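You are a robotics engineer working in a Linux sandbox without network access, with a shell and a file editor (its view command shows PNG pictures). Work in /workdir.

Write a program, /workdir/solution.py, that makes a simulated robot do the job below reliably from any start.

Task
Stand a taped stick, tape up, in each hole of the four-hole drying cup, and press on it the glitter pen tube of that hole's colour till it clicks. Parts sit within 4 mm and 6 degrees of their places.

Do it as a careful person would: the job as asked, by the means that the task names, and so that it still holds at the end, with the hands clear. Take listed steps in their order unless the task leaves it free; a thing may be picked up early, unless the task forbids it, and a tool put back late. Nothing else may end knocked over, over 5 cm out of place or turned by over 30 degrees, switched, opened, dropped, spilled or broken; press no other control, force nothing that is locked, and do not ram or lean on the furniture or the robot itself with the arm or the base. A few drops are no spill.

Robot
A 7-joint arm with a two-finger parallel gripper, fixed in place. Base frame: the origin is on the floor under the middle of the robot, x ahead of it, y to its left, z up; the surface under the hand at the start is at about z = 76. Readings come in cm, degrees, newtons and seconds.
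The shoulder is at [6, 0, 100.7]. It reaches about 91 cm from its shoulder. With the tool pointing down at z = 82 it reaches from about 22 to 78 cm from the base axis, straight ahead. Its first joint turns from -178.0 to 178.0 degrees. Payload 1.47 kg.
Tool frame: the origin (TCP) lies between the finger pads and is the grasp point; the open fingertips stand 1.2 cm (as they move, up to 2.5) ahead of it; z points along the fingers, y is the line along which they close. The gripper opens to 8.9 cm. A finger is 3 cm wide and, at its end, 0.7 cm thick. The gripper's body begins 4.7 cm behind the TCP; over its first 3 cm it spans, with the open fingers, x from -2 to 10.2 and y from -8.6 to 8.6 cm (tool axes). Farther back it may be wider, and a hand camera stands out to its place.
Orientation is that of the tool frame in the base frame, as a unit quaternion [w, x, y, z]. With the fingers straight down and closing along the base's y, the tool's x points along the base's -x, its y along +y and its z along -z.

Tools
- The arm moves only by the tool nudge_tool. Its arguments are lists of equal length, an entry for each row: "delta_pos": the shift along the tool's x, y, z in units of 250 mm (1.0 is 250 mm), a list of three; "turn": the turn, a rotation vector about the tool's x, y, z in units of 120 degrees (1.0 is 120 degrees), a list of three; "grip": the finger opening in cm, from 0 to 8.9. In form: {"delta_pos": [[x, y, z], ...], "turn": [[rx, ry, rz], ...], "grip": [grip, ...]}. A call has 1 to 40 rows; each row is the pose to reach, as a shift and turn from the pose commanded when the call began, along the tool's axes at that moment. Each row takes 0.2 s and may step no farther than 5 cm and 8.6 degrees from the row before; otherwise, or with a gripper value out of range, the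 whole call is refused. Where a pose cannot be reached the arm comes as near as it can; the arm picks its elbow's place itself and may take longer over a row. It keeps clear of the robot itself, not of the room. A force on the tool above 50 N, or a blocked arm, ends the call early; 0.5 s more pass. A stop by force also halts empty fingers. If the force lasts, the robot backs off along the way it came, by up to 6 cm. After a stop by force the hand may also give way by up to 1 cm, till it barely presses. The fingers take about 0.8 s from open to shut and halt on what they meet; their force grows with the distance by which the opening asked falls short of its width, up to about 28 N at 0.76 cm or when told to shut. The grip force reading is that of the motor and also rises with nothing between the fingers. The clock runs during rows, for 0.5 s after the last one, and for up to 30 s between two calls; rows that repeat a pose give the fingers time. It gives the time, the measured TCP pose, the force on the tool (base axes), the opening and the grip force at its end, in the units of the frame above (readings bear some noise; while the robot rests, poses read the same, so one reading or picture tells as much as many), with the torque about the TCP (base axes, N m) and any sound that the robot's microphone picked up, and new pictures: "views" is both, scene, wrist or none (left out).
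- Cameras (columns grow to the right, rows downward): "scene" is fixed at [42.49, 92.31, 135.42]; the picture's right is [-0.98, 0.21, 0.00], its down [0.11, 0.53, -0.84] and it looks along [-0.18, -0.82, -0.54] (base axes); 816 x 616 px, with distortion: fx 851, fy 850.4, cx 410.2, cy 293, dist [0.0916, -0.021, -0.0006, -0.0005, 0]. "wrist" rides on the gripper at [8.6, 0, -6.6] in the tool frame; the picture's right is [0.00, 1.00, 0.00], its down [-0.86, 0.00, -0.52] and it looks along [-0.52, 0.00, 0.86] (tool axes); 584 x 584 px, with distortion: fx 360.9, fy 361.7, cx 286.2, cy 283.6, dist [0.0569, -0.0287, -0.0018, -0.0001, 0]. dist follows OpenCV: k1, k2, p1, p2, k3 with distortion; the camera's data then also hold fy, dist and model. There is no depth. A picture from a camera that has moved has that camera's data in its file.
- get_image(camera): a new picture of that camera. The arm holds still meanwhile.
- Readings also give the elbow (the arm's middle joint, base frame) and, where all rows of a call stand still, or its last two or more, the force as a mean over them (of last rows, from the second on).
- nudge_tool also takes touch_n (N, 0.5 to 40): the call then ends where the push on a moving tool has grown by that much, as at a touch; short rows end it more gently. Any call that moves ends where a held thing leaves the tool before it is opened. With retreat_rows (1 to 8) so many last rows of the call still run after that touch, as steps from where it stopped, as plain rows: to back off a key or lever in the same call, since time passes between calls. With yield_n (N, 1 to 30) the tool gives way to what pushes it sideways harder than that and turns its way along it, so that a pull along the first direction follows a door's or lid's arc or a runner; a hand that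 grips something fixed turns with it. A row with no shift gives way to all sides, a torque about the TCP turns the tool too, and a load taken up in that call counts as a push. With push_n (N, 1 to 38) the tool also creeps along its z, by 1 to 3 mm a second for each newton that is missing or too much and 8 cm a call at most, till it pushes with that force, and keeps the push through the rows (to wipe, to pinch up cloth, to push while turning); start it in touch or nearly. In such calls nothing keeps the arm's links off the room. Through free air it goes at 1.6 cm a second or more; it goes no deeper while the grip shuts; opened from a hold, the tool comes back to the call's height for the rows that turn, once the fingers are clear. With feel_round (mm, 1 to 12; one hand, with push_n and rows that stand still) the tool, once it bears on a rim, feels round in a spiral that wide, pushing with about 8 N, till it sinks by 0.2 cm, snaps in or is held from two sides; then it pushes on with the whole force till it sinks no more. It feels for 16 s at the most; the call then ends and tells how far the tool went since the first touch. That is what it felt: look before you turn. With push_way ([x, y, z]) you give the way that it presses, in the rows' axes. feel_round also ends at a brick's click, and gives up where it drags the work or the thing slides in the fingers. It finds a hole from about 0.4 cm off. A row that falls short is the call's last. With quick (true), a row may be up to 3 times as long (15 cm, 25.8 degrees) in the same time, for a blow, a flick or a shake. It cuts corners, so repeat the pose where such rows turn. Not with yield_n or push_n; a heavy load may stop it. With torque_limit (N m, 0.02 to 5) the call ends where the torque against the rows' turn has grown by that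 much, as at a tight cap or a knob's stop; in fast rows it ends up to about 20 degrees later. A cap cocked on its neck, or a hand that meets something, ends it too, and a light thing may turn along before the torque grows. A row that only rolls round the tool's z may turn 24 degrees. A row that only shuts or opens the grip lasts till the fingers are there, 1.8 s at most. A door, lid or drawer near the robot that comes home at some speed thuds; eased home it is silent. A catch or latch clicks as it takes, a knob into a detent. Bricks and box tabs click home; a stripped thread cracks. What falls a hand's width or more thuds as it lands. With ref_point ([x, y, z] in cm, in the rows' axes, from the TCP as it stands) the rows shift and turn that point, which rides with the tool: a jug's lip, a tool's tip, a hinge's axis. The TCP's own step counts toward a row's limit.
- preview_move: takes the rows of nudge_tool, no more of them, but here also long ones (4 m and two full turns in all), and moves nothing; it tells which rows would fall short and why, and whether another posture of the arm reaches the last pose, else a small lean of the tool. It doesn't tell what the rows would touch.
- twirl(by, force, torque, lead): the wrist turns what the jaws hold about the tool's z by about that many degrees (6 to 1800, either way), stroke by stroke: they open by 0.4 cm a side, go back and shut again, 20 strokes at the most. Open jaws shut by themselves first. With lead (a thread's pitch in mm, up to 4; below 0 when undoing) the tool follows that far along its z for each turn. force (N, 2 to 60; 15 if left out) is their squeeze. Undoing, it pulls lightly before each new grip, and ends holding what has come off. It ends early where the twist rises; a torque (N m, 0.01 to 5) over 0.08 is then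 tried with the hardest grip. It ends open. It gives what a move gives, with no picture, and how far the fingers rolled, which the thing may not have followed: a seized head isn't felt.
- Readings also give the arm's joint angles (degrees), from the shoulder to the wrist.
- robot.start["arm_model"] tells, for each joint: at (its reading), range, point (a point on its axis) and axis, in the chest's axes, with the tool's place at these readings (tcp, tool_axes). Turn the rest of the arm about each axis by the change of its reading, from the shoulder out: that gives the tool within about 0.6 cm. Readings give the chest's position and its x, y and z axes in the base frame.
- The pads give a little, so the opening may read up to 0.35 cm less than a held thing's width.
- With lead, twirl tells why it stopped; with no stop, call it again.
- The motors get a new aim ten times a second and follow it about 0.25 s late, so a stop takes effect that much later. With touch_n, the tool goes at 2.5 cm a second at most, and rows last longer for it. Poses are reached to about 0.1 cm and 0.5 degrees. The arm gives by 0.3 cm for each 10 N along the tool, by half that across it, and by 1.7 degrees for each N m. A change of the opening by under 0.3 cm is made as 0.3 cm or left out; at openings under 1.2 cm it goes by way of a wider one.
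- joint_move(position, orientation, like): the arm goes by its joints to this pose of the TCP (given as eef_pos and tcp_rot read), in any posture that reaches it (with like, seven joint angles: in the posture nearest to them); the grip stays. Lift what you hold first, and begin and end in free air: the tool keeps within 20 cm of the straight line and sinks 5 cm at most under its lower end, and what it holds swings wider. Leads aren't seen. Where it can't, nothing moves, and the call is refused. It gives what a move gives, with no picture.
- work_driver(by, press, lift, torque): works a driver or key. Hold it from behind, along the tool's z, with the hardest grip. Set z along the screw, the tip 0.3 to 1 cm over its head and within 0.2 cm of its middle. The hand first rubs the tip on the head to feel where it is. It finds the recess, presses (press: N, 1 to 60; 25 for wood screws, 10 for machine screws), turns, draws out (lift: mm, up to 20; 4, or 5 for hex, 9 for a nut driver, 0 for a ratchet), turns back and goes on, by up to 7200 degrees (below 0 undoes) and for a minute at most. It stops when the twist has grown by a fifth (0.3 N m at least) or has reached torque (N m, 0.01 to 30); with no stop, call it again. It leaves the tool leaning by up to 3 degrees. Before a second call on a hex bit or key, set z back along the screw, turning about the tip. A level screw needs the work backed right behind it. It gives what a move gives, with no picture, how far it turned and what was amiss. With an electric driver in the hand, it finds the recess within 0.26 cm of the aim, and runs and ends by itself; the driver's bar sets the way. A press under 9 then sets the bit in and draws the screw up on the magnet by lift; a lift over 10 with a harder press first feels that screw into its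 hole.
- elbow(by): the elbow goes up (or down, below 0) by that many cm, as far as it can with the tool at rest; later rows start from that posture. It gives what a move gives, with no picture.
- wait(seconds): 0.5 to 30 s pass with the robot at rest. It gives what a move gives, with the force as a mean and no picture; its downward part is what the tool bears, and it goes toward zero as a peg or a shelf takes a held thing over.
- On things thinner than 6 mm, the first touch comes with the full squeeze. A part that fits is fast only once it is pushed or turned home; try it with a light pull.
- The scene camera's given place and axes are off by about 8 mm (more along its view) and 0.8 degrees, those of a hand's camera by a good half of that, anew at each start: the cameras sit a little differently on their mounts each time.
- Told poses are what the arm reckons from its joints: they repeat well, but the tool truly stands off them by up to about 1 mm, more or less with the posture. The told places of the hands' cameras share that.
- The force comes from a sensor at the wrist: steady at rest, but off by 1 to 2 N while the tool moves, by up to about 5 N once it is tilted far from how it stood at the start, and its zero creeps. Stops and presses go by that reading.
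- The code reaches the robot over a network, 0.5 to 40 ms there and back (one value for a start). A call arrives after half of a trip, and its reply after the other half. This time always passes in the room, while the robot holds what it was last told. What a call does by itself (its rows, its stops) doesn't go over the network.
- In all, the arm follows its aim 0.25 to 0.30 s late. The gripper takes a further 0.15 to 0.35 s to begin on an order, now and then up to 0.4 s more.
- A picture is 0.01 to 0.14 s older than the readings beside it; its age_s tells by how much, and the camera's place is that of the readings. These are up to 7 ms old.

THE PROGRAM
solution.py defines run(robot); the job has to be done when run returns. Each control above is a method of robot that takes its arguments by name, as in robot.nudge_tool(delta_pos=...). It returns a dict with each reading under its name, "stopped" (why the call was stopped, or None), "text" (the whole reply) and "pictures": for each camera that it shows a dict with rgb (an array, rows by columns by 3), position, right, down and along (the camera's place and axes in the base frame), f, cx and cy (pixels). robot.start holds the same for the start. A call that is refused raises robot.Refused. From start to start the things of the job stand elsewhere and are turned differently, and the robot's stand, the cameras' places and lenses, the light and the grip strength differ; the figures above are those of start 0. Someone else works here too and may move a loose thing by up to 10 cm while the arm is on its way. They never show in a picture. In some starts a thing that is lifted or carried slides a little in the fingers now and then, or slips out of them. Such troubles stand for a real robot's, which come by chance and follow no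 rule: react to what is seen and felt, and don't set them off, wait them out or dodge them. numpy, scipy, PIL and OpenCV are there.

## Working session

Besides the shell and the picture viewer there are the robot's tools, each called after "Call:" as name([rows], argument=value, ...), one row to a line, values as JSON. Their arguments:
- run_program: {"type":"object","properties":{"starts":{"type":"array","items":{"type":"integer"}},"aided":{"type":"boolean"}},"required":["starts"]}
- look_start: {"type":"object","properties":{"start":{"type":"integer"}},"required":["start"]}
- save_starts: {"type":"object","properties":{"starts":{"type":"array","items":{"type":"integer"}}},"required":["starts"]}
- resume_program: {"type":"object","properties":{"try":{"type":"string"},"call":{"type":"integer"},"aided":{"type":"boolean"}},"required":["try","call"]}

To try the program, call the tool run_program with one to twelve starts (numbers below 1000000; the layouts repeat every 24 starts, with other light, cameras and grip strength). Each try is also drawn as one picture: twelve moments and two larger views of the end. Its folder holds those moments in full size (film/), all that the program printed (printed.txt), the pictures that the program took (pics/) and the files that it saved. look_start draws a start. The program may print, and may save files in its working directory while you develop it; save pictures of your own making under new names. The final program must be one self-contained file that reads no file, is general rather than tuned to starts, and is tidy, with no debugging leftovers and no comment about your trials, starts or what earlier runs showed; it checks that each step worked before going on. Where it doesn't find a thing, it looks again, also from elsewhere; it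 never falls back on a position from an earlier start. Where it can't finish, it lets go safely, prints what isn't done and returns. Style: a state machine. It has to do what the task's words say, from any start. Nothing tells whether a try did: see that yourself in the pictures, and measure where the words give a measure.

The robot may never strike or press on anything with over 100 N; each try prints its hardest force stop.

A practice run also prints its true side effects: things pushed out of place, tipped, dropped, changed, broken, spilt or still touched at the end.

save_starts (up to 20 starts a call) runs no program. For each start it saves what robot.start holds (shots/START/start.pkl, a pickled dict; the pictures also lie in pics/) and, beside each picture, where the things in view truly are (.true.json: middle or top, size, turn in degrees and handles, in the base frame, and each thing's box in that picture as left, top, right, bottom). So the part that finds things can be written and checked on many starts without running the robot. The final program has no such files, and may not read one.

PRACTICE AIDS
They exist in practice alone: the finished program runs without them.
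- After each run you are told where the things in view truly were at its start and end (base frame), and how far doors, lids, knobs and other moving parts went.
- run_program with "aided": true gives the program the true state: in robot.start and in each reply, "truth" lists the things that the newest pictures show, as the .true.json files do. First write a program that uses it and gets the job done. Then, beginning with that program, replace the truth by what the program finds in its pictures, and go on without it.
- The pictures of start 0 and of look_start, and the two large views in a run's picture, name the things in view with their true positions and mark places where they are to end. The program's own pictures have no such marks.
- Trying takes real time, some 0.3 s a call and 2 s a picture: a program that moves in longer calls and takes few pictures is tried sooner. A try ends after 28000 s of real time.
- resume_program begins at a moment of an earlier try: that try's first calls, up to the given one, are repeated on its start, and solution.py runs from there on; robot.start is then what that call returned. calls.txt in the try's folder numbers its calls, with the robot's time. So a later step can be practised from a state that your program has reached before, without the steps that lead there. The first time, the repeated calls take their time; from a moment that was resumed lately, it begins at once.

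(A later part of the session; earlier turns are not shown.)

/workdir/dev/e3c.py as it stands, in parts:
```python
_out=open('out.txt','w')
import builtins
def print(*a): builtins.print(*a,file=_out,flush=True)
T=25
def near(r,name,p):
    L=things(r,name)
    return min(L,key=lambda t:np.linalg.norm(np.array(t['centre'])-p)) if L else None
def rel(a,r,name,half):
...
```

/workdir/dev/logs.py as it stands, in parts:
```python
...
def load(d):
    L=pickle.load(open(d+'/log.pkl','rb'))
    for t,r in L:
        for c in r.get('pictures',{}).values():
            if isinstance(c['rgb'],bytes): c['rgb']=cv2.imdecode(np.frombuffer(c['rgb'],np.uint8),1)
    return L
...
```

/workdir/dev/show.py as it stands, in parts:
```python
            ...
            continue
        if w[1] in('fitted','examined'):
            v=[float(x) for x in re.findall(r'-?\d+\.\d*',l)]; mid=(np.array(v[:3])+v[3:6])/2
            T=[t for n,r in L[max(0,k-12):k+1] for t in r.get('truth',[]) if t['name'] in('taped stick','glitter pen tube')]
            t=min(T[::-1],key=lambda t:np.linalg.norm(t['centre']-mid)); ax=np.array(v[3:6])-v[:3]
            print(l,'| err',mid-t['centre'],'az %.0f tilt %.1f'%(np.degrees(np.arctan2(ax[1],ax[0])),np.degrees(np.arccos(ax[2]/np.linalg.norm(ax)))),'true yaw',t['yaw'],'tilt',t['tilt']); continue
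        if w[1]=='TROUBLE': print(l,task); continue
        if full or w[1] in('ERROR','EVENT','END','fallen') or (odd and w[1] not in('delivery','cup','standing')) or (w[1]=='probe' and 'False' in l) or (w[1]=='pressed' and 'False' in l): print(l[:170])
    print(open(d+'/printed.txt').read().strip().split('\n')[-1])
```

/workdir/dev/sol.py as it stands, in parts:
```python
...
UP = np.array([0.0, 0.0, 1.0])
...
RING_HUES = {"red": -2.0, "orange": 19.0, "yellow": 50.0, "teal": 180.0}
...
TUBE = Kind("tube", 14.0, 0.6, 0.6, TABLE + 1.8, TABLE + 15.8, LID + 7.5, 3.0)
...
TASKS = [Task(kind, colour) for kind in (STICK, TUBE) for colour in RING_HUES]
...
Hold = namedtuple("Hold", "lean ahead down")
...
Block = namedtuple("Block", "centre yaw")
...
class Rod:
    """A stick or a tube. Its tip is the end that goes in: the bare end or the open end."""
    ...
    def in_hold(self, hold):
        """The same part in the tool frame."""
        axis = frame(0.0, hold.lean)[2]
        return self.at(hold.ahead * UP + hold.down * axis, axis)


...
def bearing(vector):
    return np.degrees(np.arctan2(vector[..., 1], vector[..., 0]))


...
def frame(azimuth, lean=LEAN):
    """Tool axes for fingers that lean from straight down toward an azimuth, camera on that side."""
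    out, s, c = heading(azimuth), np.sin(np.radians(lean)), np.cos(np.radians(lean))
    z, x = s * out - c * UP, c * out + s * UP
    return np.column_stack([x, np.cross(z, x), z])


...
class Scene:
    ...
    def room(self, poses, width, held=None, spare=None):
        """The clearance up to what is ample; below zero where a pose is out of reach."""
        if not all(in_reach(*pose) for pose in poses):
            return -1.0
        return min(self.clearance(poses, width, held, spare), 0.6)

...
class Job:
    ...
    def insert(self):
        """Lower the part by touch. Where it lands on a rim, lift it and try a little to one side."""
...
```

```bash
cd /workdir && python dev/show.py runs/012_*
```

```text
== runs/012_start50
43 EVENT HOOK: the held thing left the tool [] [41.95, 41.23, 111.48]
43 TROUBLE the part slipped out of the fingers ('stick', 'red')
57 fallen [59.65 42.93 76.47] [43.69 41.38 80.33] 0.80
57 fitted [59.8  42.83 76.2 ] [43.88 41.24 80.22] | err [0.04 0.03 0.01] az -174 tilt 75.9 true yaw -86.0 tilt 103
135 PICK_FALLEN ('stick', 'teal')
149 examined [43.78 41.21 80.42] [59.73 42.67 76.47] 0.67 | err [-0.05 -0.06  0.24] az 5 tilt 103.9 true yaw -87.0 tilt 103
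150 side grasp 90 1.70 4.60 12.00 0.31
155 touched -0.14
160 EVENT HOOK: the held thing left the tool [] [47.09, 38.67, 108.15]
160 TROUBLE the part slipped out of the fingers ('stick', 'teal')
174 slot [67.14 15.34 91.8 ] 0.29 0.58
174 slot [65.57 19.22 91.8 ] 170.22 0.56
174 slot [63.92 23.09 91.8 ] 43.67 0.64
174 slot [62.35 26.99 91.8 ] 16.94 0.66
174 loose ('red', ([67.14, 15.34, 91.8 ]), 0) ('orange', ([62.35, 26.99, 91.8 ]), 17) ('yellow', ([63.92, 23.09, 91.8 ]), 44) ('teal', ([65.57, 19.22, 91.8 ]), 170)
174 fallen [60.59 42.58 76.11] [44.67 38.34 76.9 ] 0.75
174 fitted [60.26 42.46 76.32] [44.35 38.09 76.42] | err [ 0.01 -0.02 -0.03] az -165 tilt 89.7 true yaw -75.0 tilt 90
174 PICK_FALLEN ('stick', 'teal')
187 examined [44.25 38.11 76.76] [60.18 42.38 76.5 ] 0.71 | err [-0.08 -0.05  0.23] az 15 tilt 90.9 true yaw -75.0 tilt 90
188 side grasp 90 2.30 1.60 0.00 0.60
193 touched -0.26
197 EVENT stopped in row 6: the held thing left the tool; the commanded pose is now the measured one ['heard: thud'] [55.57, 39.43, 96.0]
197 TROUBLE the part slipped out of the fingers ('stick', 'teal')
211 slot [67.18 15.32 91.8 ] -0.09 0.61
211 slot [65.59 19.23 91.8 ] 171.39 0.58
211 slot [63.95 23.1  91.8 ] 44.25 0.66
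211 slot [62.35 26.99 91.8 ] 16.71 0.68
211 loose ('red', ([67.18, 15.32, 91.8 ]), 0) ('orange', ([62.35, 26.99, 91.8 ]), 17) ('yellow', ([63.95, 23.1 , 91.8 ]), 44) ('teal', ([65.59, 19.23, 91.8 ]), 171)
211 fallen [13.83 14.07 75.88] [18.95 22.77 88.93] 0.71
211 fitted [11.74 16.09 73.19] [18.27 24.03 86.09] | err [-32.5  -11.04  -6.76] az 51 tilt 38.6 true yaw -92.0 tilt 0
211 PICK_FALLEN ('stick', 'teal')
223 TROUBLE the hand did not get to its place ('stick', 'teal')
224 TROUBLE the hand did not get to its place ('stick', 'teal')
225 TROUBLE the hand did not get to its place ('stick', 'teal')
226 TROUBLE the hand did not get to its place ('stick', 'teal')
227 TROUBLE the hand did not get to its place ('stick', 'teal')
228 TROUBLE the hand did not get to its place ('stick', 'teal')
229 TROUBLE the hand did not get to its place ('stick', 'teal')
229 END clock 371.90 cpu 15.06
Not done: stick of the teal hole, tube of the red hole, tube of the orange hole, tube of the yellow hole, tube of the teal hole
== runs/012_start53
46 EVENT HOOK: the held thing left the tool [] [36.46, 39.77, 111.34]
46 TROUBLE the part slipped out of the fingers ('stick', 'orange')
60 fallen [33.4  42.08 76.81] [37.59 39.29 92.52] 0.78
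60 fitted [33.18 42.16 76.33] [37.78 39.33 91.92] | err [-0.12  0.04  0.22] az -32 tilt 19.1 true yaw -20.0 tilt 19
138 PICK_FALLEN ('stick', 'yellow')
152 examined [33.11 42.18 76.36] [37.91 39.31 91.88] 0.37 | err [-0.09  0.05  0.22] az -31 tilt 19.8 true yaw -20.0 tilt 19
153 side grasp 50 0.50 1.60 6.00 0.55
163 tip [-0.   -0.18  0.  ] 0.87
166 EVENT HOOK: the held thing left the tool [] [39.91, 39.35, 111.06]
166 TROUBLE the part slipped out of the fingers ('stick', 'yellow')
180 slot [61.77 22.17 91.8 ] 0.75 0.56
180 slot [59.33 25.62 91.8 ] 172.06 0.50
180 slot [56.86 29.01 91.8 ] 47.96 0.61
180 slot [54.41 32.43 91.8 ] 21.08 0.59
180 loose ('red', ([61.77, 22.17, 91.8 ]), 1) ('orange', ([54.41, 32.43, 91.8 ]), 21) ('yellow', ([56.86, 29.01, 91.8 ]), 48) ('teal', ([59.33, 25.62, 91.8 ]), 172)
193 EVENT HOOK: the held thing left the tool [] [50.0, 30.93, 109.67]
193 TROUBLE the part slipped out of the fingers ('tube', 'red')
207 fallen [50.65 26.9  76.6 ] [36.65 26.9  76.6 ] 1.00
207 fitted [50.75 26.88 76.76] [36.75 27.13 76.46] | err [ 0.05 -0.1   0.01] az 179 tilt 91.2 true yaw 88.0 tilt 90
207 PICK_FALLEN ('tube', 'red')
222 bore 0.66 0.23
222 bore 0.67 -0.01
222 examined [50.73 26.9  76.82] [36.74 27.19 76.82] 0.48 | err [ 0.03 -0.05  0.22] az 179 tilt 90.0 true yaw 88.0 tilt 90
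223 TROUBLE there is no room to take hold of the fallen part ('tube', 'red')
238 slot [61.16 22.47 91.8 ] -105.89 0.16
238 slot [59.35 25.55 91.8 ] 172.39 0.50
238 slot [56.84 28.96 91.8 ] 48.74 0.61
238 slot [54.36 32.33 91.8 ] 20.46 0.60
238 loose ('orange', ([54.36, 32.33, 91.8 ]), 20) ('yellow', ([56.84, 28.96, 91.8 ]), 49) ('teal', ([59.35, 25.55, 91.8 ]), 172)
238 fallen [50.83 26.78 76.46] [36.88 27.44 77.45] 1.00
238 fitted [50.79 26.78 76.77] [36.8  27.04 76.13] | err [ 0.09 -0.19 -0.15] az 179 tilt 92.6 true yaw 88.0 tilt 90
251 EVENT HOOK: the held thing left the tool [] [47.98, 32.39, 109.63]
251 TROUBLE the part slipped out of the fingers ('tube', 'yellow')
265 fallen [50.53 27.28 76.31] [36.58 27.28 77.54] 1.00
265 fitted [50.79 26.8  76.75] [36.8  27.06 76.22] | err [ 0.09 -0.17 -0.11] az 179 tilt 92.2 true yaw 88.0 tilt 90
269 TROUBLE the part is not where it was ('tube', 'yellow')
283 fallen [50.72 26.89 76.4 ] [36.76 26.89 77.44] 1.00
283 fitted [50.75 26.8  76.7 ] [36.76 27.08 76.26] | err [ 0.05 -0.16 -0.12] az 179 tilt 91.8 true yaw 88.0 tilt 90
296 EVENT HOOK: the held thing left the tool [] [47.96, 32.24, 109.72]
296 TROUBLE the part slipped out of the fingers ('tube', 'orange')
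310 fallen [50.73 26.5  76.6 ] [36.76 27.32 76.6 ] 1.00
310 fitted [50.75 26.8  76.69] [36.76 27.06 76.29] | err [ 0.05 -0.17 -0.11] az 179 tilt 91.6 true yaw 88.0 tilt 90
310 fallen [46.82 28.9  76.49] [43.89 42.57 77.23] 0.71
310 fitted [46.27 28.96 77.12] [43.75 42.69 78.15] | err [ 0.01 -0.07  0.34] az 100 tilt 85.8 true yaw -168.0 tilt 84
310 PICK_FALLEN ('tube', 'orange')
324 bore 0.60 0.29
324 bore 0.73 0.14
324 examined [46.28 29.09 76.73] [43.58 42.77 78.01] 0.49 | err [-0.07  0.03  0.07] az 101 tilt 84.8 true yaw -168.0 tilt 84
325 TROUBLE there is no room to take hold of the fallen part ('tube', 'orange')
340 slot [61.03 22.38 91.8 ] -132.10 0.17
340 slot [59.33 25.58 91.8 ] 175.51 0.54
340 slot [56.33 28.26 91.8 ] 109.48 0.22
340 slot [54.74 32.63 91.8 ] -171.76 0.16
340 loose ('teal', ([59.33, 25.58, 91.8 ]), 176)
340 fallen [50.84 26.89 76.6 ] [36.84 26.89 76.6 ] 1.00
340 fitted [50.8  26.8  76.68] [36.81 27.05 76.1 ] | err [ 0.1  -0.18 -0.21] az 179 tilt 92.4 true yaw 88.0 tilt 90
340 fallen [42.39 44.88 76.6 ] [48.65 32.36 76.6 ] 0.72
340 fitted [42.22 44.95 77.05] [48.3  32.34 76.77] | err [-0.04 -0.15  0.31] az -64 tilt 91.1 true yaw 26.0 tilt 90
351 STATE PUT_BACK ('tube', 'teal')
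353 TROUBLE the part could not be brought to its place and was put back ('tube', 'teal')
367 fallen [50.74 26.7  76.6 ] [36.75 27.28 76.6 ] 1.00
367 fitted [50.79 26.77 76.69] [36.8  27.06 76.16] | err [ 0.09 -0.19 -0.17] az 179 tilt 92.2 true yaw 88.0 tilt 90
367 fallen [46.87 28.92 76.57] [44.   42.58 77.65] 0.73
367 fitted [46.27 28.94 77.14] [43.75 42.67 78.15] | err [ 0.01 -0.09  0.35] az 100 tilt 85.9 true yaw -168.0 tilt 84
378 STATE PUT_BACK ('tube', 'teal')
380 TROUBLE the part could not be brought to its place and was put back ('tube', 'teal')
394 fallen [50.61 26.85 76.24] [36.65 26.85 77.24] 1.00
394 fitted [50.76 26.78 76.7 ] [36.77 27.05 76.35] | err [ 0.06 -0.19 -0.07] az 179 tilt 91.4 true yaw 88.0 tilt 90
394 fallen [46.8  28.8  76.96] [44.06 42.5  77.78] 0.72
394 fitted [46.28 28.95 77.16] [43.81 42.7  78.12] | err [ 0.05 -0.07  0.34] az 100 tilt 86.1 true yaw -168.0 tilt 84
394 PICK_FALLEN ('tube', 'red')
409 bore 0.67 0.23
409 bore 0.67 0.01
409 examined [50.67 26.92 76.69] [36.67 27.23 76.71] 0.49 | err [-0.03 -0.02  0.1 ] az 179 tilt 89.9 true yaw 88.0 tilt 90
410 TROUBLE there is no room to take hold of the fallen part ('tube', 'red')
425 slot [61.01 22.47 91.8 ] 140.19 0.17
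425 slot [59.26 25.64 91.8 ] 174.75 0.53
425 slot [56.33 28.23 91.8 ] 100.37 0.23
425 slot [54.49 32.89 91.8 ] -100.71 0.15
425 loose ('teal', ([59.26, 25.64, 91.8 ]), 175)
425 fallen [50.8  26.58 76.6 ] [36.83 27.35 76.6 ] 1.00
425 fitted [50.79 26.8  76.65] [36.8  27.05 76.18] | err [ 0.09 -0.18 -0.18] az 179 tilt 91.9 true yaw 88.0 tilt 90
425 fallen [48.21 32.37 76.57] [42.32 45.06 77.25] 0.70
425 fitted [48.25 32.41 76.82] [42.17 45.02 77.05] | err [-0.09 -0.08  0.34] az 116 tilt 89.1 true yaw 25.0 tilt 90
425 PICK_FALLEN ('tube', 'red')
440 bore 0.67 0.21
440 bore 0.68 0.01
440 examined [50.65 26.96 76.63] [36.66 27.24 76.69] 0.48 | err [-0.05  0.    0.06] az 179 tilt 89.8 true yaw 88.0 tilt 90
441 TROUBLE there is no room to take hold of the fallen part ('tube', 'red')
456 slot [61.14 22.49 91.8 ] -151.18 0.17
456 slot [59.27 25.65 91.8 ] 175.99 0.53
456 slot [56.36 28.22 91.8 ] 119.56 0.22
456 slot [54.45 32.94 91.8 ] -143.29 0.15
456 loose ('teal', ([59.27, 25.65, 91.8 ]), 176)
456 fallen [36.55 26.88 76.21] [50.5  26.88 77.38] 1.00
456 fitted [36.81 27.08 76.29] [50.8  26.78 76.72] | err [ 0.1  -0.17 -0.09] az -1 tilt 88.2 true yaw 88.0 tilt 90
456 fallen [46.54 28.99 76.08] [44.03 42.58 78.35] 0.73
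456 fitted [46.25 28.99 77.15] [43.74 42.72 78.13] | err [-0.   -0.05  0.34] az 100 tilt 86.0 true yaw -168.0 tilt 84
460 TROUBLE the part is not where it was ('tube', 'yellow')
474 fallen [50.62 26.79 76.47] [36.66 27.35 77.3 ] 1.00
474 fitted [50.76 26.79 76.75] [36.77 27.07 76.3 ] | err [ 0.06 -0.17 -0.07] az 179 tilt 91.8 true yaw 88.0 tilt 90
474 fallen [46.9  28.78 76.57] [43.97 42.45 77.31] 0.72
474 fitted [46.28 28.96 77.12] [43.72 42.69 78.15] | err [ 0.   -0.07  0.34] az 101 tilt 85.8 true yaw -168.0 tilt 84
478 TROUBLE the part is not where it was ('tube', 'yellow')
492 fallen [36.58 26.88 76.38] [50.51 26.88 77.77] 1.00
492 fitted [36.82 27.06 76.4 ] [50.82 26.78 76.65] | err [ 0.12 -0.18 -0.07] az -1 tilt 89.0 true yaw 88.0 tilt 90
492 fallen [46.8 28.8 76.5] [44.06 42.51 77.18] 0.73
492 fitted [46.27 28.96 77.17] [43.75 42.7  78.12] | err [ 0.01 -0.07  0.35] az 100 tilt 86.1 true yaw -168.0 tilt 84
492 PICK_FALLEN ('tube', 'orange')
506 bore 0.60 0.31
506 bore 0.73 0.18
506 examined [46.26 29.08 76.73] [43.6  42.76 78.02] 0.49 | err [-0.07  0.02  0.08] az 101 tilt 84.7 true yaw -168.0 tilt 84
507 TROUBLE there is no room to take hold of the fallen part ('tube', 'orange')
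522 slot [61.04 22.45 91.8 ] 19.77 0.17
522 slot [59.29 25.65 91.8 ] 175.63 0.53
522 slot [56.31 28.21 91.8 ] 99.89 0.24
522 slot [54.58 32.88 91.8 ] -41.94 0.15
522 loose ('teal', ([59.29, 25.65, 91.8 ]), 176)
522 fallen [50.64 26.85 77.2 ] [36.65 27.35 77.2 ] 1.00
522 fitted [50.78 26.79 76.63] [36.79 27.05 76.16] | err [ 0.08 -0.18 -0.2 ] az 179 tilt 91.9 true yaw 88.0 tilt 90
522 fallen [46.89 29.1  76.45] [43.79 42.72 77.38] 0.71
522 fitted [46.27 28.98 77.05] [43.81 42.72 78.16] | err [ 0.04 -0.05  0.3 ] az 100 tilt 85.5 true yaw -168.0 tilt 84
522 PICK_FALLEN ('tube', 'orange')
536 bore 0.60 0.30
536 bore 0.73 0.18
536 examined [46.26 29.07 76.73] [43.59 42.75 78.04] 0.49 | err [-0.08  0.01  0.09] az 101 tilt 84.6 true yaw -168.0 tilt 84
537 TROUBLE there is no room to take hold of the fallen part ('tube', 'orange')
552 slot [61.16 22.5  91.8 ] 56.44 0.16
552 slot [59.3  25.65 91.8 ] 173.97 0.51
552 slot [56.34 28.2  91.8 ] 109.20 0.22
552 slot [54.23 31.6  91.8 ] 32.45 0.15
552 loose ('teal', ([59.3 , 25.65, 91.8 ]), 174)
552 fallen [50.73 26.82 77.14] [36.76 27.32 77.89] 1.00
552 fitted [50.79 26.8  76.71] [36.8  27.05 76.25] | err [ 0.09 -0.18 -0.12] az 179 tilt 91.9 true yaw 88.0 tilt 90
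563 STATE PUT_BACK ('tube', 'teal')
565 TROUBLE the part could not be brought to its place and was put back ('tube', 'teal')
579 fallen [50.9  26.56 76.13] [36.97 27.38 77.36] 1.00
579 fitted [50.75 26.79 76.67] [36.76 27.05 76.41] | err [ 0.05 -0.18 -0.06] az 179 tilt 91.1 true yaw 88.0 tilt 90
579 fallen [46.88 29.03 76.34] [44.03 42.71 77.19] 0.72
579 fitted [46.31 28.97 77.06] [43.77 42.7  78.06] | err [ 0.04 -0.06  0.26] az 100 tilt 85.9 true yaw -167.0 tilt 84
590 STATE PUT_BACK ('tube', 'teal')
592 TROUBLE the part could not be brought to its place and was put back ('tube', 'teal')
606 fallen [50.62 26.92 76.6 ] [36.62 26.92 76.6 ] 1.00
606 fitted [50.7  26.9  76.75] [36.71 27.17 76.37] | err [ 0.   -0.07 -0.04] az 179 tilt 91.6 true yaw 88.0 tilt 90
606 fallen [46.77 28.92 76.9 ] [44.06 42.5  78.94] 0.72
606 fitted [46.25 29.07 77.17] [43.73 42.8  78.22] | err [-0.01  0.04  0.39] az 100 tilt 85.7 true yaw -167.0 tilt 84
606 PICK_FALLEN ('tube', 'red')
621 bore 0.67 0.23
621 bore 0.67 -0.01
621 examined [50.69 26.9  76.77] [36.7  27.22 76.75] 0.47 | err [-0.01 -0.04  0.16] az 179 tilt 90.1 true yaw 88.0 tilt 90
622 TROUBLE there is no room to take hold of the fallen part ('tube', 'red')
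637 slot [61.02 22.39 91.8 ] -144.53 0.18
637 slot [59.24 25.72 91.8 ] 176.06 0.54
637 slot [56.37 28.24 91.8 ] 113.58 0.23
637 slot [54.52 32.93 91.8 ] 127.42 0.16
637 loose ('teal', ([59.24, 25.72, 91.8 ]), 176)
637 fallen [50.82 27.29 76.51] [36.86 27.29 77.55] 1.00
637 fitted [50.79 26.79 76.58] [36.8  27.05 76.17] | err [ 0.09 -0.18 -0.22] az 179 tilt 91.7 true yaw 88.0 tilt 90
637 fallen [46.92 28.82 77.04] [43.95 42.47 77.93] 0.71
637 fitted [46.25 28.99 77.19] [43.77 42.74 78.11] | err [ 0.01 -0.03  0.35] az 100 tilt 86.2 true yaw -167.0 tilt 84
637 PICK_FALLEN ('tube', 'red')
652 bore 0.67 0.21
652 bore 0.68 -0.02
652 examined [50.62 26.94 76.69] [36.63 27.23 76.71] 0.49 | err [-0.08 -0.02  0.1 ] az 179 tilt 89.9 true yaw 88.0 tilt 90
653 TROUBLE there is no room to take hold of the fallen part ('tube', 'red')
668 slot [61.03 22.45 91.8 ] -125.28 0.15
668 slot [59.26 25.69 91.8 ] 174.35 0.51
668 slot [56.35 28.25 91.8 ] 109.72 0.22
668 slot [54.71 32.52 91.8 ] -156.96 0.15
668 loose ('teal', ([59.26, 25.69, 91.8 ]), 174)
668 fallen [51.03 26.88 76.49] [37.07 26.88 77.59] 1.00
668 fitted [50.78 26.78 76.69] [36.79 27.05 76.23] | err [ 0.08 -0.19 -0.14] az 179 tilt 91.9 true yaw 88.0 tilt 90
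668 fallen [46.7  28.92 76.99] [43.96 42.62 77.81] 0.73
668 fitted [46.27 29.   77.07] [43.76 42.72 78.22] | err [ 0.02 -0.04  0.34] az 100 tilt 85.3 true yaw -167.0 tilt 84
672 TROUBLE the part is not where it was ('tube', 'yellow')
686 fallen [36.48 27.43 76.95] [50.42 26.77 77.94] 1.00
686 fitted [36.84 27.06 76.27] [50.83 26.8  76.8 ] | err [ 0.13 -0.17 -0.06] az -1 tilt 87.8 true yaw 88.0 tilt 90
686 fallen [46.9  28.99 77.2 ] [44.01 42.69 77.2 ] 0.72
686 fitted [46.27 28.94 77.13] [43.74 42.68 78.1 ] | err [ 0.01 -0.09  0.31] az 100 tilt 86.0 true yaw -167.0 tilt 84
690 TROUBLE the part is not where it was ('tube', 'yellow')
704 fallen [50.73 27.26 76.51] [36.77 27.26 77.67] 1.00
704 fitted [50.77 26.79 76.71] [36.78 27.05 76.31] | err [ 0.08 -0.18 -0.09] az 179 tilt 91.6 true yaw 88.0 tilt 90
704 fallen [46.52 28.63 77.2 ] [44.12 42.42 77.2 ] 0.71
704 fitted [46.28 28.98 77.1 ] [43.74 42.71 78.16] | err [ 0.01 -0.05  0.33] az 100 tilt 85.7 true yaw -167.0 tilt 84
704 PICK_FALLEN ('tube', 'orange')
718 bore 0.60 0.26
718 bore 0.73 0.16
718 examined [46.28 29.06 76.73] [43.59 42.74 77.98] 0.49 | err [-0.06  0.    0.06] az 101 tilt 84.9 true yaw -167.0 tilt 84
719 TROUBLE there is no room to take hold of the fallen part ('tube', 'orange')
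734 slot [61.07 22.57 91.8 ] -138.05 0.16
734 slot [59.23 25.7  91.8 ] 175.61 0.53
734 slot [57.3  28.86 91.8 ] -76.65 0.22
734 slot [54.95 32.12 91.8 ] 139.58 0.16
734 loose ('teal', ([59.23, 25.7 , 91.8 ]), 176)
734 fallen [50.93 26.42 76.51] [36.96 26.88 77.21] 1.00
734 fitted [50.76 26.79 76.72] [36.77 27.06 76.3 ] | err [ 0.06 -0.18 -0.09] az 179 tilt 91.7 true yaw 88.0 tilt 90
734 fallen [46.94 28.79 76.6 ] [43.96 42.47 76.6 ] 0.73
734 fitted [46.28 28.97 77.06] [43.75 42.7  78.19] | err [ 0.02 -0.06  0.33] az 100 tilt 85.4 true yaw -167.0 tilt 84
734 PICK_FALLEN ('tube', 'orange')
748 bore 0.60 0.28
748 bore 0.73 0.14
748 examined [46.27 29.09 76.7 ] [43.58 42.76 77.99] 0.49 | err [-0.08  0.02  0.05] az 101 tilt 84.7 true yaw -167.0 tilt 84
749 TROUBLE there is no room to take hold of the fallen part ('tube', 'orange')
764 slot [61.02 22.46 91.8 ] -150.07 0.17
764 slot [59.24 25.71 91.8 ] 176.09 0.54
764 slot [56.26 28.33 91.8 ] 117.27 0.22
764 slot [54.9  32.17 91.8 ] -90.86 0.15
764 loose ('teal', ([59.24, 25.71, 91.8 ]), 176)
764 fallen [36.96 27.51 76.26] [50.89 26.69 77.49] 1.00
764 fitted [36.8  27.06 76.43] [50.79 26.79 76.71] | err [ 0.09 -0.18 -0.03] az -1 tilt 88.9 true yaw 88.0 tilt 90
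764 fallen [46.79 28.81 76.29] [44.05 42.5  77.32] 0.73
764 fitted [46.26 28.98 77.14] [43.81 42.73 78.07] | err [ 0.03 -0.05  0.3 ] az 100 tilt 86.2 true yaw -167.0 tilt 84
775 STATE PUT_BACK ('tube', 'teal')
777 TROUBLE the part could not be brought to its place and was put back ('tube', 'teal')
791 fallen [50.73 26.79 76.51] [36.76 27.33 77.32] 1.00
791 fitted [50.75 26.78 76.77] [36.76 27.04 76.32] | err [ 0.05 -0.19 -0.06] az 179 tilt 91.8 true yaw 88.0 tilt 90
791 fallen [44.29 42.33 77.2 ] [46.5 28.5 77.2] 0.71
791 fitted [43.77 42.59 78.12] [46.3  28.86 77.15] | err [ 0.03 -0.17  0.34] az -80 tilt 94.0 true yaw -167.0 tilt 84
802 STATE PUT_BACK ('tube', 'teal')
804 TROUBLE the part could not be brought to its place and was put back ('tube', 'teal')
818 fallen [50.66 26.87 76.6 ] [36.66 26.87 76.6 ] 1.00
818 fitted [50.8  26.79 76.76] [36.81 27.06 76.31] | err [ 0.1  -0.18 -0.06] az 179 tilt 91.8 true yaw 88.0 tilt 90
818 fallen [42.4  44.9  76.55] [48.65 32.39 77.27] 0.70
818 fitted [42.27 44.99 77.02] [48.29 32.35 76.93] | err [-0.02 -0.13  0.38] az -65 tilt 90.4 true yaw 25.0 tilt 90
818 STATE VERIFY None
831 END clock 1340.60 cpu 107.19
Not done: tube of the red hole, tube of the orange hole, tube of the yellow hole, tube of the teal hole
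```

```bash
cd /workdir && python - <<'E'
s=open('dev/show.py').read()
s=s.replace("print(l[:170])","print(l[:150])").replace("('delivery','cup','standing')","('delivery','cup','standing','slot','loose')").replace("w[1] in('ERROR','EVENT','END','fallen')","w[1] in('ERROR','END') or (w[1]=='EVENT' and 'HOOK' not in l)")
s=s.replace("        if w[1] in('fitted','examined'):\n","""        if w[1]=='fallen':
            sc=w[-1]
            if float(sc)<0.3: print(k,'nothing',sc)
            continue
        if w[1] in('fitted','examined'):
""")
s=s.replace("print(l,'| err'","print(k,w[1],mid.round(1),sc if w[1]=='fitted' else w[-1],'| err'")
s=s.replace("print(l,task); continue","print(k,'!',l[len(w[0])+9:][:40],task); continue")
s="import builtins\n_n=[0]\ndef print(*a):\n    _n[0]=0 if a[0]=='==' else _n[0]+1\n    if _n[0]<int(__import__('os').environ.get('N',60)): builtins.print(*a)\n"+s
open('dev/show.py','w').write(s)
E
grep -a "^\(57\|60\|174\|180\|207\|265\|283\|267\|269\|831\) standing" runs/012_start5*/out.txt | cut -c11-; sed -n '/^222 examined/,/^223 TROUBLE/p' runs/012_start53/out.txt | head -5; cat > tmp/t1.py <<'E'
import sys; sys.path.insert(0,'dev')
from sol import *; import logs
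np.set_printoptions(precision=2,suppress=True,linewidth=200)
sc=Scene(); sc.cup=np.array([39.99,36.53,4.17]); sc.hole_number=dict(zip(RING_HUES,range(4))); sc.placed=set(TASKS[:4])
sc.blocks={TUBE:Block(np.array([58.2,27.2,77.8]),125.)}
sc.loose=[Rod(TUBE,p) for p in ([59.33,25.62,91.8],[56.86,29.01,91.8],[54.41,32.43,91.8])]
rod=Rod(TUBE,[36.74,27.19,76.6],np.array([-14,.29,0])); sc.loose.append(rod)
tilt = Rotation.align_vectors([rod.axis], [UP])[0].as_matrix()
for down in (1.6,4.6,9):
  held=rod.in_hold(Hold(90,2.0,down)); print(held.top,held.axis)
  for roll in (-24,-12,-6,0,6,12,24):
    rot = tilt @ frame(bearing(rod.axis) + roll, 90)
    print(down,roll,rot[:,2],np.array([sc.room([(rod.top - rot @ (held.top + back * UP), rot)],2.5,spare=rod) for back in (0.4,2,4,6)]))
L=logs.load('runs/012_start50')
for k in list(range(192,198))+list(range(220,226)): r=L[k][1]; print(k,r['eef_pos'],r['joint angles'],r['width'],r['contact_force'],(r['stopped'] or '')[:50],[l for l in r['text'].split('\n') if 'short' in l])
E
python tmp/t1.py
```

```text
tart50/out.txt:57 standing [51.23 31.99 94.7 ] 0.27 2.73 -140.00
tart50/out.txt:57 standing [50.87 35.91 94.7 ] 0.29 -35.45 -140.00
tart50/out.txt:57 standing [47.73 30.94 94.7 ] 0.34 -40.75 -140.00
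tart50/out.txt:57 standing [46.51 35.53 94.7 ] 0.36 13.65 -140.00
tart50/out.txt:174 standing [47.08 35.   94.7 ] 0.34 -5.27 -140.00
tart53/out.txt:60 standing [37.13 36.48 94.7 ] 0.33 34.35 -140.00
tart53/out.txt:60 standing [39.99 34.   94.7 ] 0.31 31.75 -140.00
tart53/out.txt:60 standing [40.18 39.43 94.7 ] 0.31 -170.82 -140.00
tart53/out.txt:60 standing [42.46 36.49 94.7 ] 0.27 -122.29 -140.00
tart53/out.txt:180 standing [39.62 39.45 94.7 ] 0.57 -137.94 -140.00
tart53/out.txt:207 standing [ 36.66  35.82 105.7 ] 0.25 52.52 0.75
tart53/out.txt:207 standing [ 40.4   33.49 105.7 ] 0.25 -31.71 0.75
tart53/out.txt:207 standing [ 39.96  39.35 105.7 ] 0.35 -143.11 0.75
tart53/out.txt:207 standing [ 42.55  37.06 105.7 ] 0.30 38.57 0.75
tart53/out.txt:265 standing [ 36.74  35.8  105.7 ] 0.25 -136.65 0.75
tart53/out.txt:265 standing [ 40.03  33.38 105.7 ] 0.25 74.35 0.75
tart53/out.txt:265 standing [ 40.02  39.31 105.7 ] 0.35 -162.88 0.75
tart53/out.txt:265 standing [ 42.66  37.11 105.7 ] 0.31 48.81 0.75
tart53/out.txt:265 standing [ 36.74  35.8  105.7 ] 0.22 31.84 48.74
tart53/out.txt:265 standing [ 40.48  33.35 105.7 ] 0.25 -122.08 48.74
tart53/out.txt:265 standing [ 40.02  39.31 105.7 ] 0.35 -162.88 48.74
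tart53/out.txt:265 standing [ 42.66  37.11 105.7 ] 0.31 48.81 48.74
tart53/out.txt:269 standing [ 42.24  36.32 105.7 ] 0.67 -137.98 48.74
tart53/out.txt:283 standing [ 36.71  35.81 105.7 ] 0.23 -119.83 0.75
tart53/out.txt:283 standing [ 40.04  33.5  105.7 ] 0.25 -124.92 0.75
tart53/out.txt:283 standing [ 40.02  39.28 105.7 ] 0.34 -150.48 0.75
tart53/out.txt:283 standing [ 42.58  37.05 105.7 ] 0.31 41.09 0.75
tart53/out.txt:283 standing [ 36.71  35.81 105.7 ] 0.21 -125.73 48.74
tart53/out.txt:283 standing [ 40.38  33.36 105.7 ] 0.25 -158.08 48.74
tart53/out.txt:283 standing [ 40.02  39.28 105.7 ] 0.34 -150.48 48.74
tart53/out.txt:283 standing [ 42.58  37.05 105.7 ] 0.31 41.09 48.74
tart53/out.txt:831 standing [36.99 36.27 94.7 ] 0.61 -138.59 -140.00
tart53/out.txt:831 standing [40.19 33.59 94.7 ] 0.58 -138.27 -140.00
tart53/out.txt:831 standing [39.69 39.39 94.7 ] 0.58 -138.06 -140.00
tart53/out.txt:831 standing [42.85 36.65 94.7 ] 0.57 -138.47 -140.00
222 examined [50.73 26.9  76.82] [36.74 27.19 76.82] 0.48
223 TROUBLE there is no room to take hold of the fallen part
[1.6 0.  2. ] [ 1.  0. -0.]
1.6 -24 [ 0.01  0.41 -0.91] [-0.47  0.6   0.6   0.6 ]
1.6 -12 [ 0.    0.21 -0.98] [0.  0.6 0.6 0.6]
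1.6 -6 [ 0.    0.1  -0.99] [-0.26 -0.05  0.2   0.6 ]
1.6 0 [-0.  0. -1.] [-1.08 -1.08 -0.83  0.37]
1.6 6 [-0.   -0.1  -0.99] [-2.   -2.   -1.75 -1.02]
1.6 12 [-0.   -0.21 -0.98] [-2.8  -2.8  -1.5  -1.02]
1.6 24 [-0.01 -0.41 -0.91] [-3.47 -3.42 -2.72 -2.72]
[4.6 0.  2. ] [ 1.  0. -0.]
4.6 -24 [ 0.01  0.41 -0.91] [-0.47  0.6   0.6   0.6 ]
4.6 -12 [ 0.    0.21 -0.98] [0.  0.6 0.6 0.6]
4.6 -6 [ 0.    0.1  -0.99] [-0.26 -0.05  0.22  0.6 ]
4.6 0 [-0.  0. -1.] [-1.08 -1.08 -0.81  0.37]
4.6 6 [-0.   -0.1  -0.99] [-2.16 -2.16 -1.7  -1.56]
4.6 12 [-0.   -0.21 -0.98] [-3.28 -2.88 -2.88 -2.88]
4.6 24 [-0.01 -0.41 -0.91] [-3.59 -3.59 -2.88 -2.88]
[9. 0. 2.] [ 1.  0. -0.]
9 -24 [ 0.01  0.41 -0.91] [-0.47  0.6   0.6   0.6 ]
9 -12 [ 0.    0.21 -0.98] [0.  0.6 0.6 0.6]
9 -6 [ 0.    0.1  -0.99] [0.25 0.51 0.6  0.6 ]
9 0 [-0.  0. -1.] [-0.49 -0.49  0.1   0.6 ]
9 6 [-0.   -0.1  -0.99] [-1.05 -1.05 -0.51  0.47]
9 12 [-0.   -0.21 -0.98] [-1.55 -1.55 -1.14 -0.45]
9 24 [-0.01 -0.41 -0.91] [-2.48 -2.48 -2.48 -2.22]
192 [58.78, 42.01, 81.4] [9.0, 66.6, 58.8, 62.3, -53.2, 77.1, 44.9] 1.95 [0.1, 0.4, 0.5]  []
193 [58.66, 41.96, 78.57] [9.0, 68.3, 57.1, 63.7, -53.9, 74.0, 45.5] 1.95 [0.1, 0.2, 1.1] stopped in row 13: the force on the tool changed b []
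194 [58.66, 41.98, 78.74] [9.0, 68.1, 57.2, 63.7, -53.8, 74.1, 45.4] 1.95 [0.0, 0.3, 0.2]  []
195 [58.66, 41.99, 78.7] [9.0, 68.2, 57.2, 63.6, -53.7, 74.2, 45.4] 0.67 [-0.3, -0.2, 1.9]  []
196 [58.62, 41.93, 83.2] [9.2, 64.3, 58.1, 62.4, -51.0, 78.0, 44.3] 0.67 [0.1, 0.5, 0.2]  []
197 [55.57, 39.43, 96.0] [2.8, 51.4, 65.3, 67.0, -44.7, 87.5, 44.5] 0.0 [0.2, 0.5, 0.2] stopped in row 6: the held thing left the tool; th []
220 [12.08, 22.28, 87.69] [-49.2, 72.6, 126.0, 164.8, -51.2, 81.8, -22.0] 8.53 [0.0, 0.3, 0.5]  []
221 [12.08, 22.31, 87.71] [-49.2, 72.6, 126.1, 164.9, -51.3, 81.7, -22.0] 8.53 [-0.1, 0.3, 0.5]  []
222 [9.64, 13.99, 87.64] [-80.8, 86.8, 153.8, 179.6, -26.1, 87.0, -122.8] 8.53 [0.0, 0.2, 0.3]  ["out of reach, approached as far as the arm can: row 13 (row 13: the arm would meet the robot's body; short by 1.0 cm and 9.0 degrees)"]
223 [9.65, 14.0, 87.66] [-80.8, 86.7, 153.8, 179.5, -26.1, 87.0, -122.7] 8.53 [0.0, 0.3, 0.4]  ["out of reach, approached as far as the arm can: row 1 (row 1: the arm would meet the robot's body; short by 3.3 cm and 4.0 degrees)"]
224 [9.68, 13.97, 89.69] [-77.1, 86.2, 155.0, 175.9, -24.8, 90.0, -120.5] 8.53 [-0.2, 0.5, 0.3]  ["out of reach, approached as far as the arm can: row 1 (row 1: the arm would meet the robot's body; short by 1.7 cm and 0.0 degrees)"]
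225 [9.68, 13.96, 89.68] [-77.1, 86.1, 155.0, 175.9, -24.8, 90.0, -120.5] 8.53 [-0.2, 0.4, 0.3]  ["out of reach, approached as far as the arm can: row 1 (row 1: the arm would meet the robot's body; short by 3.9 cm and 0.0 degrees)"]
```

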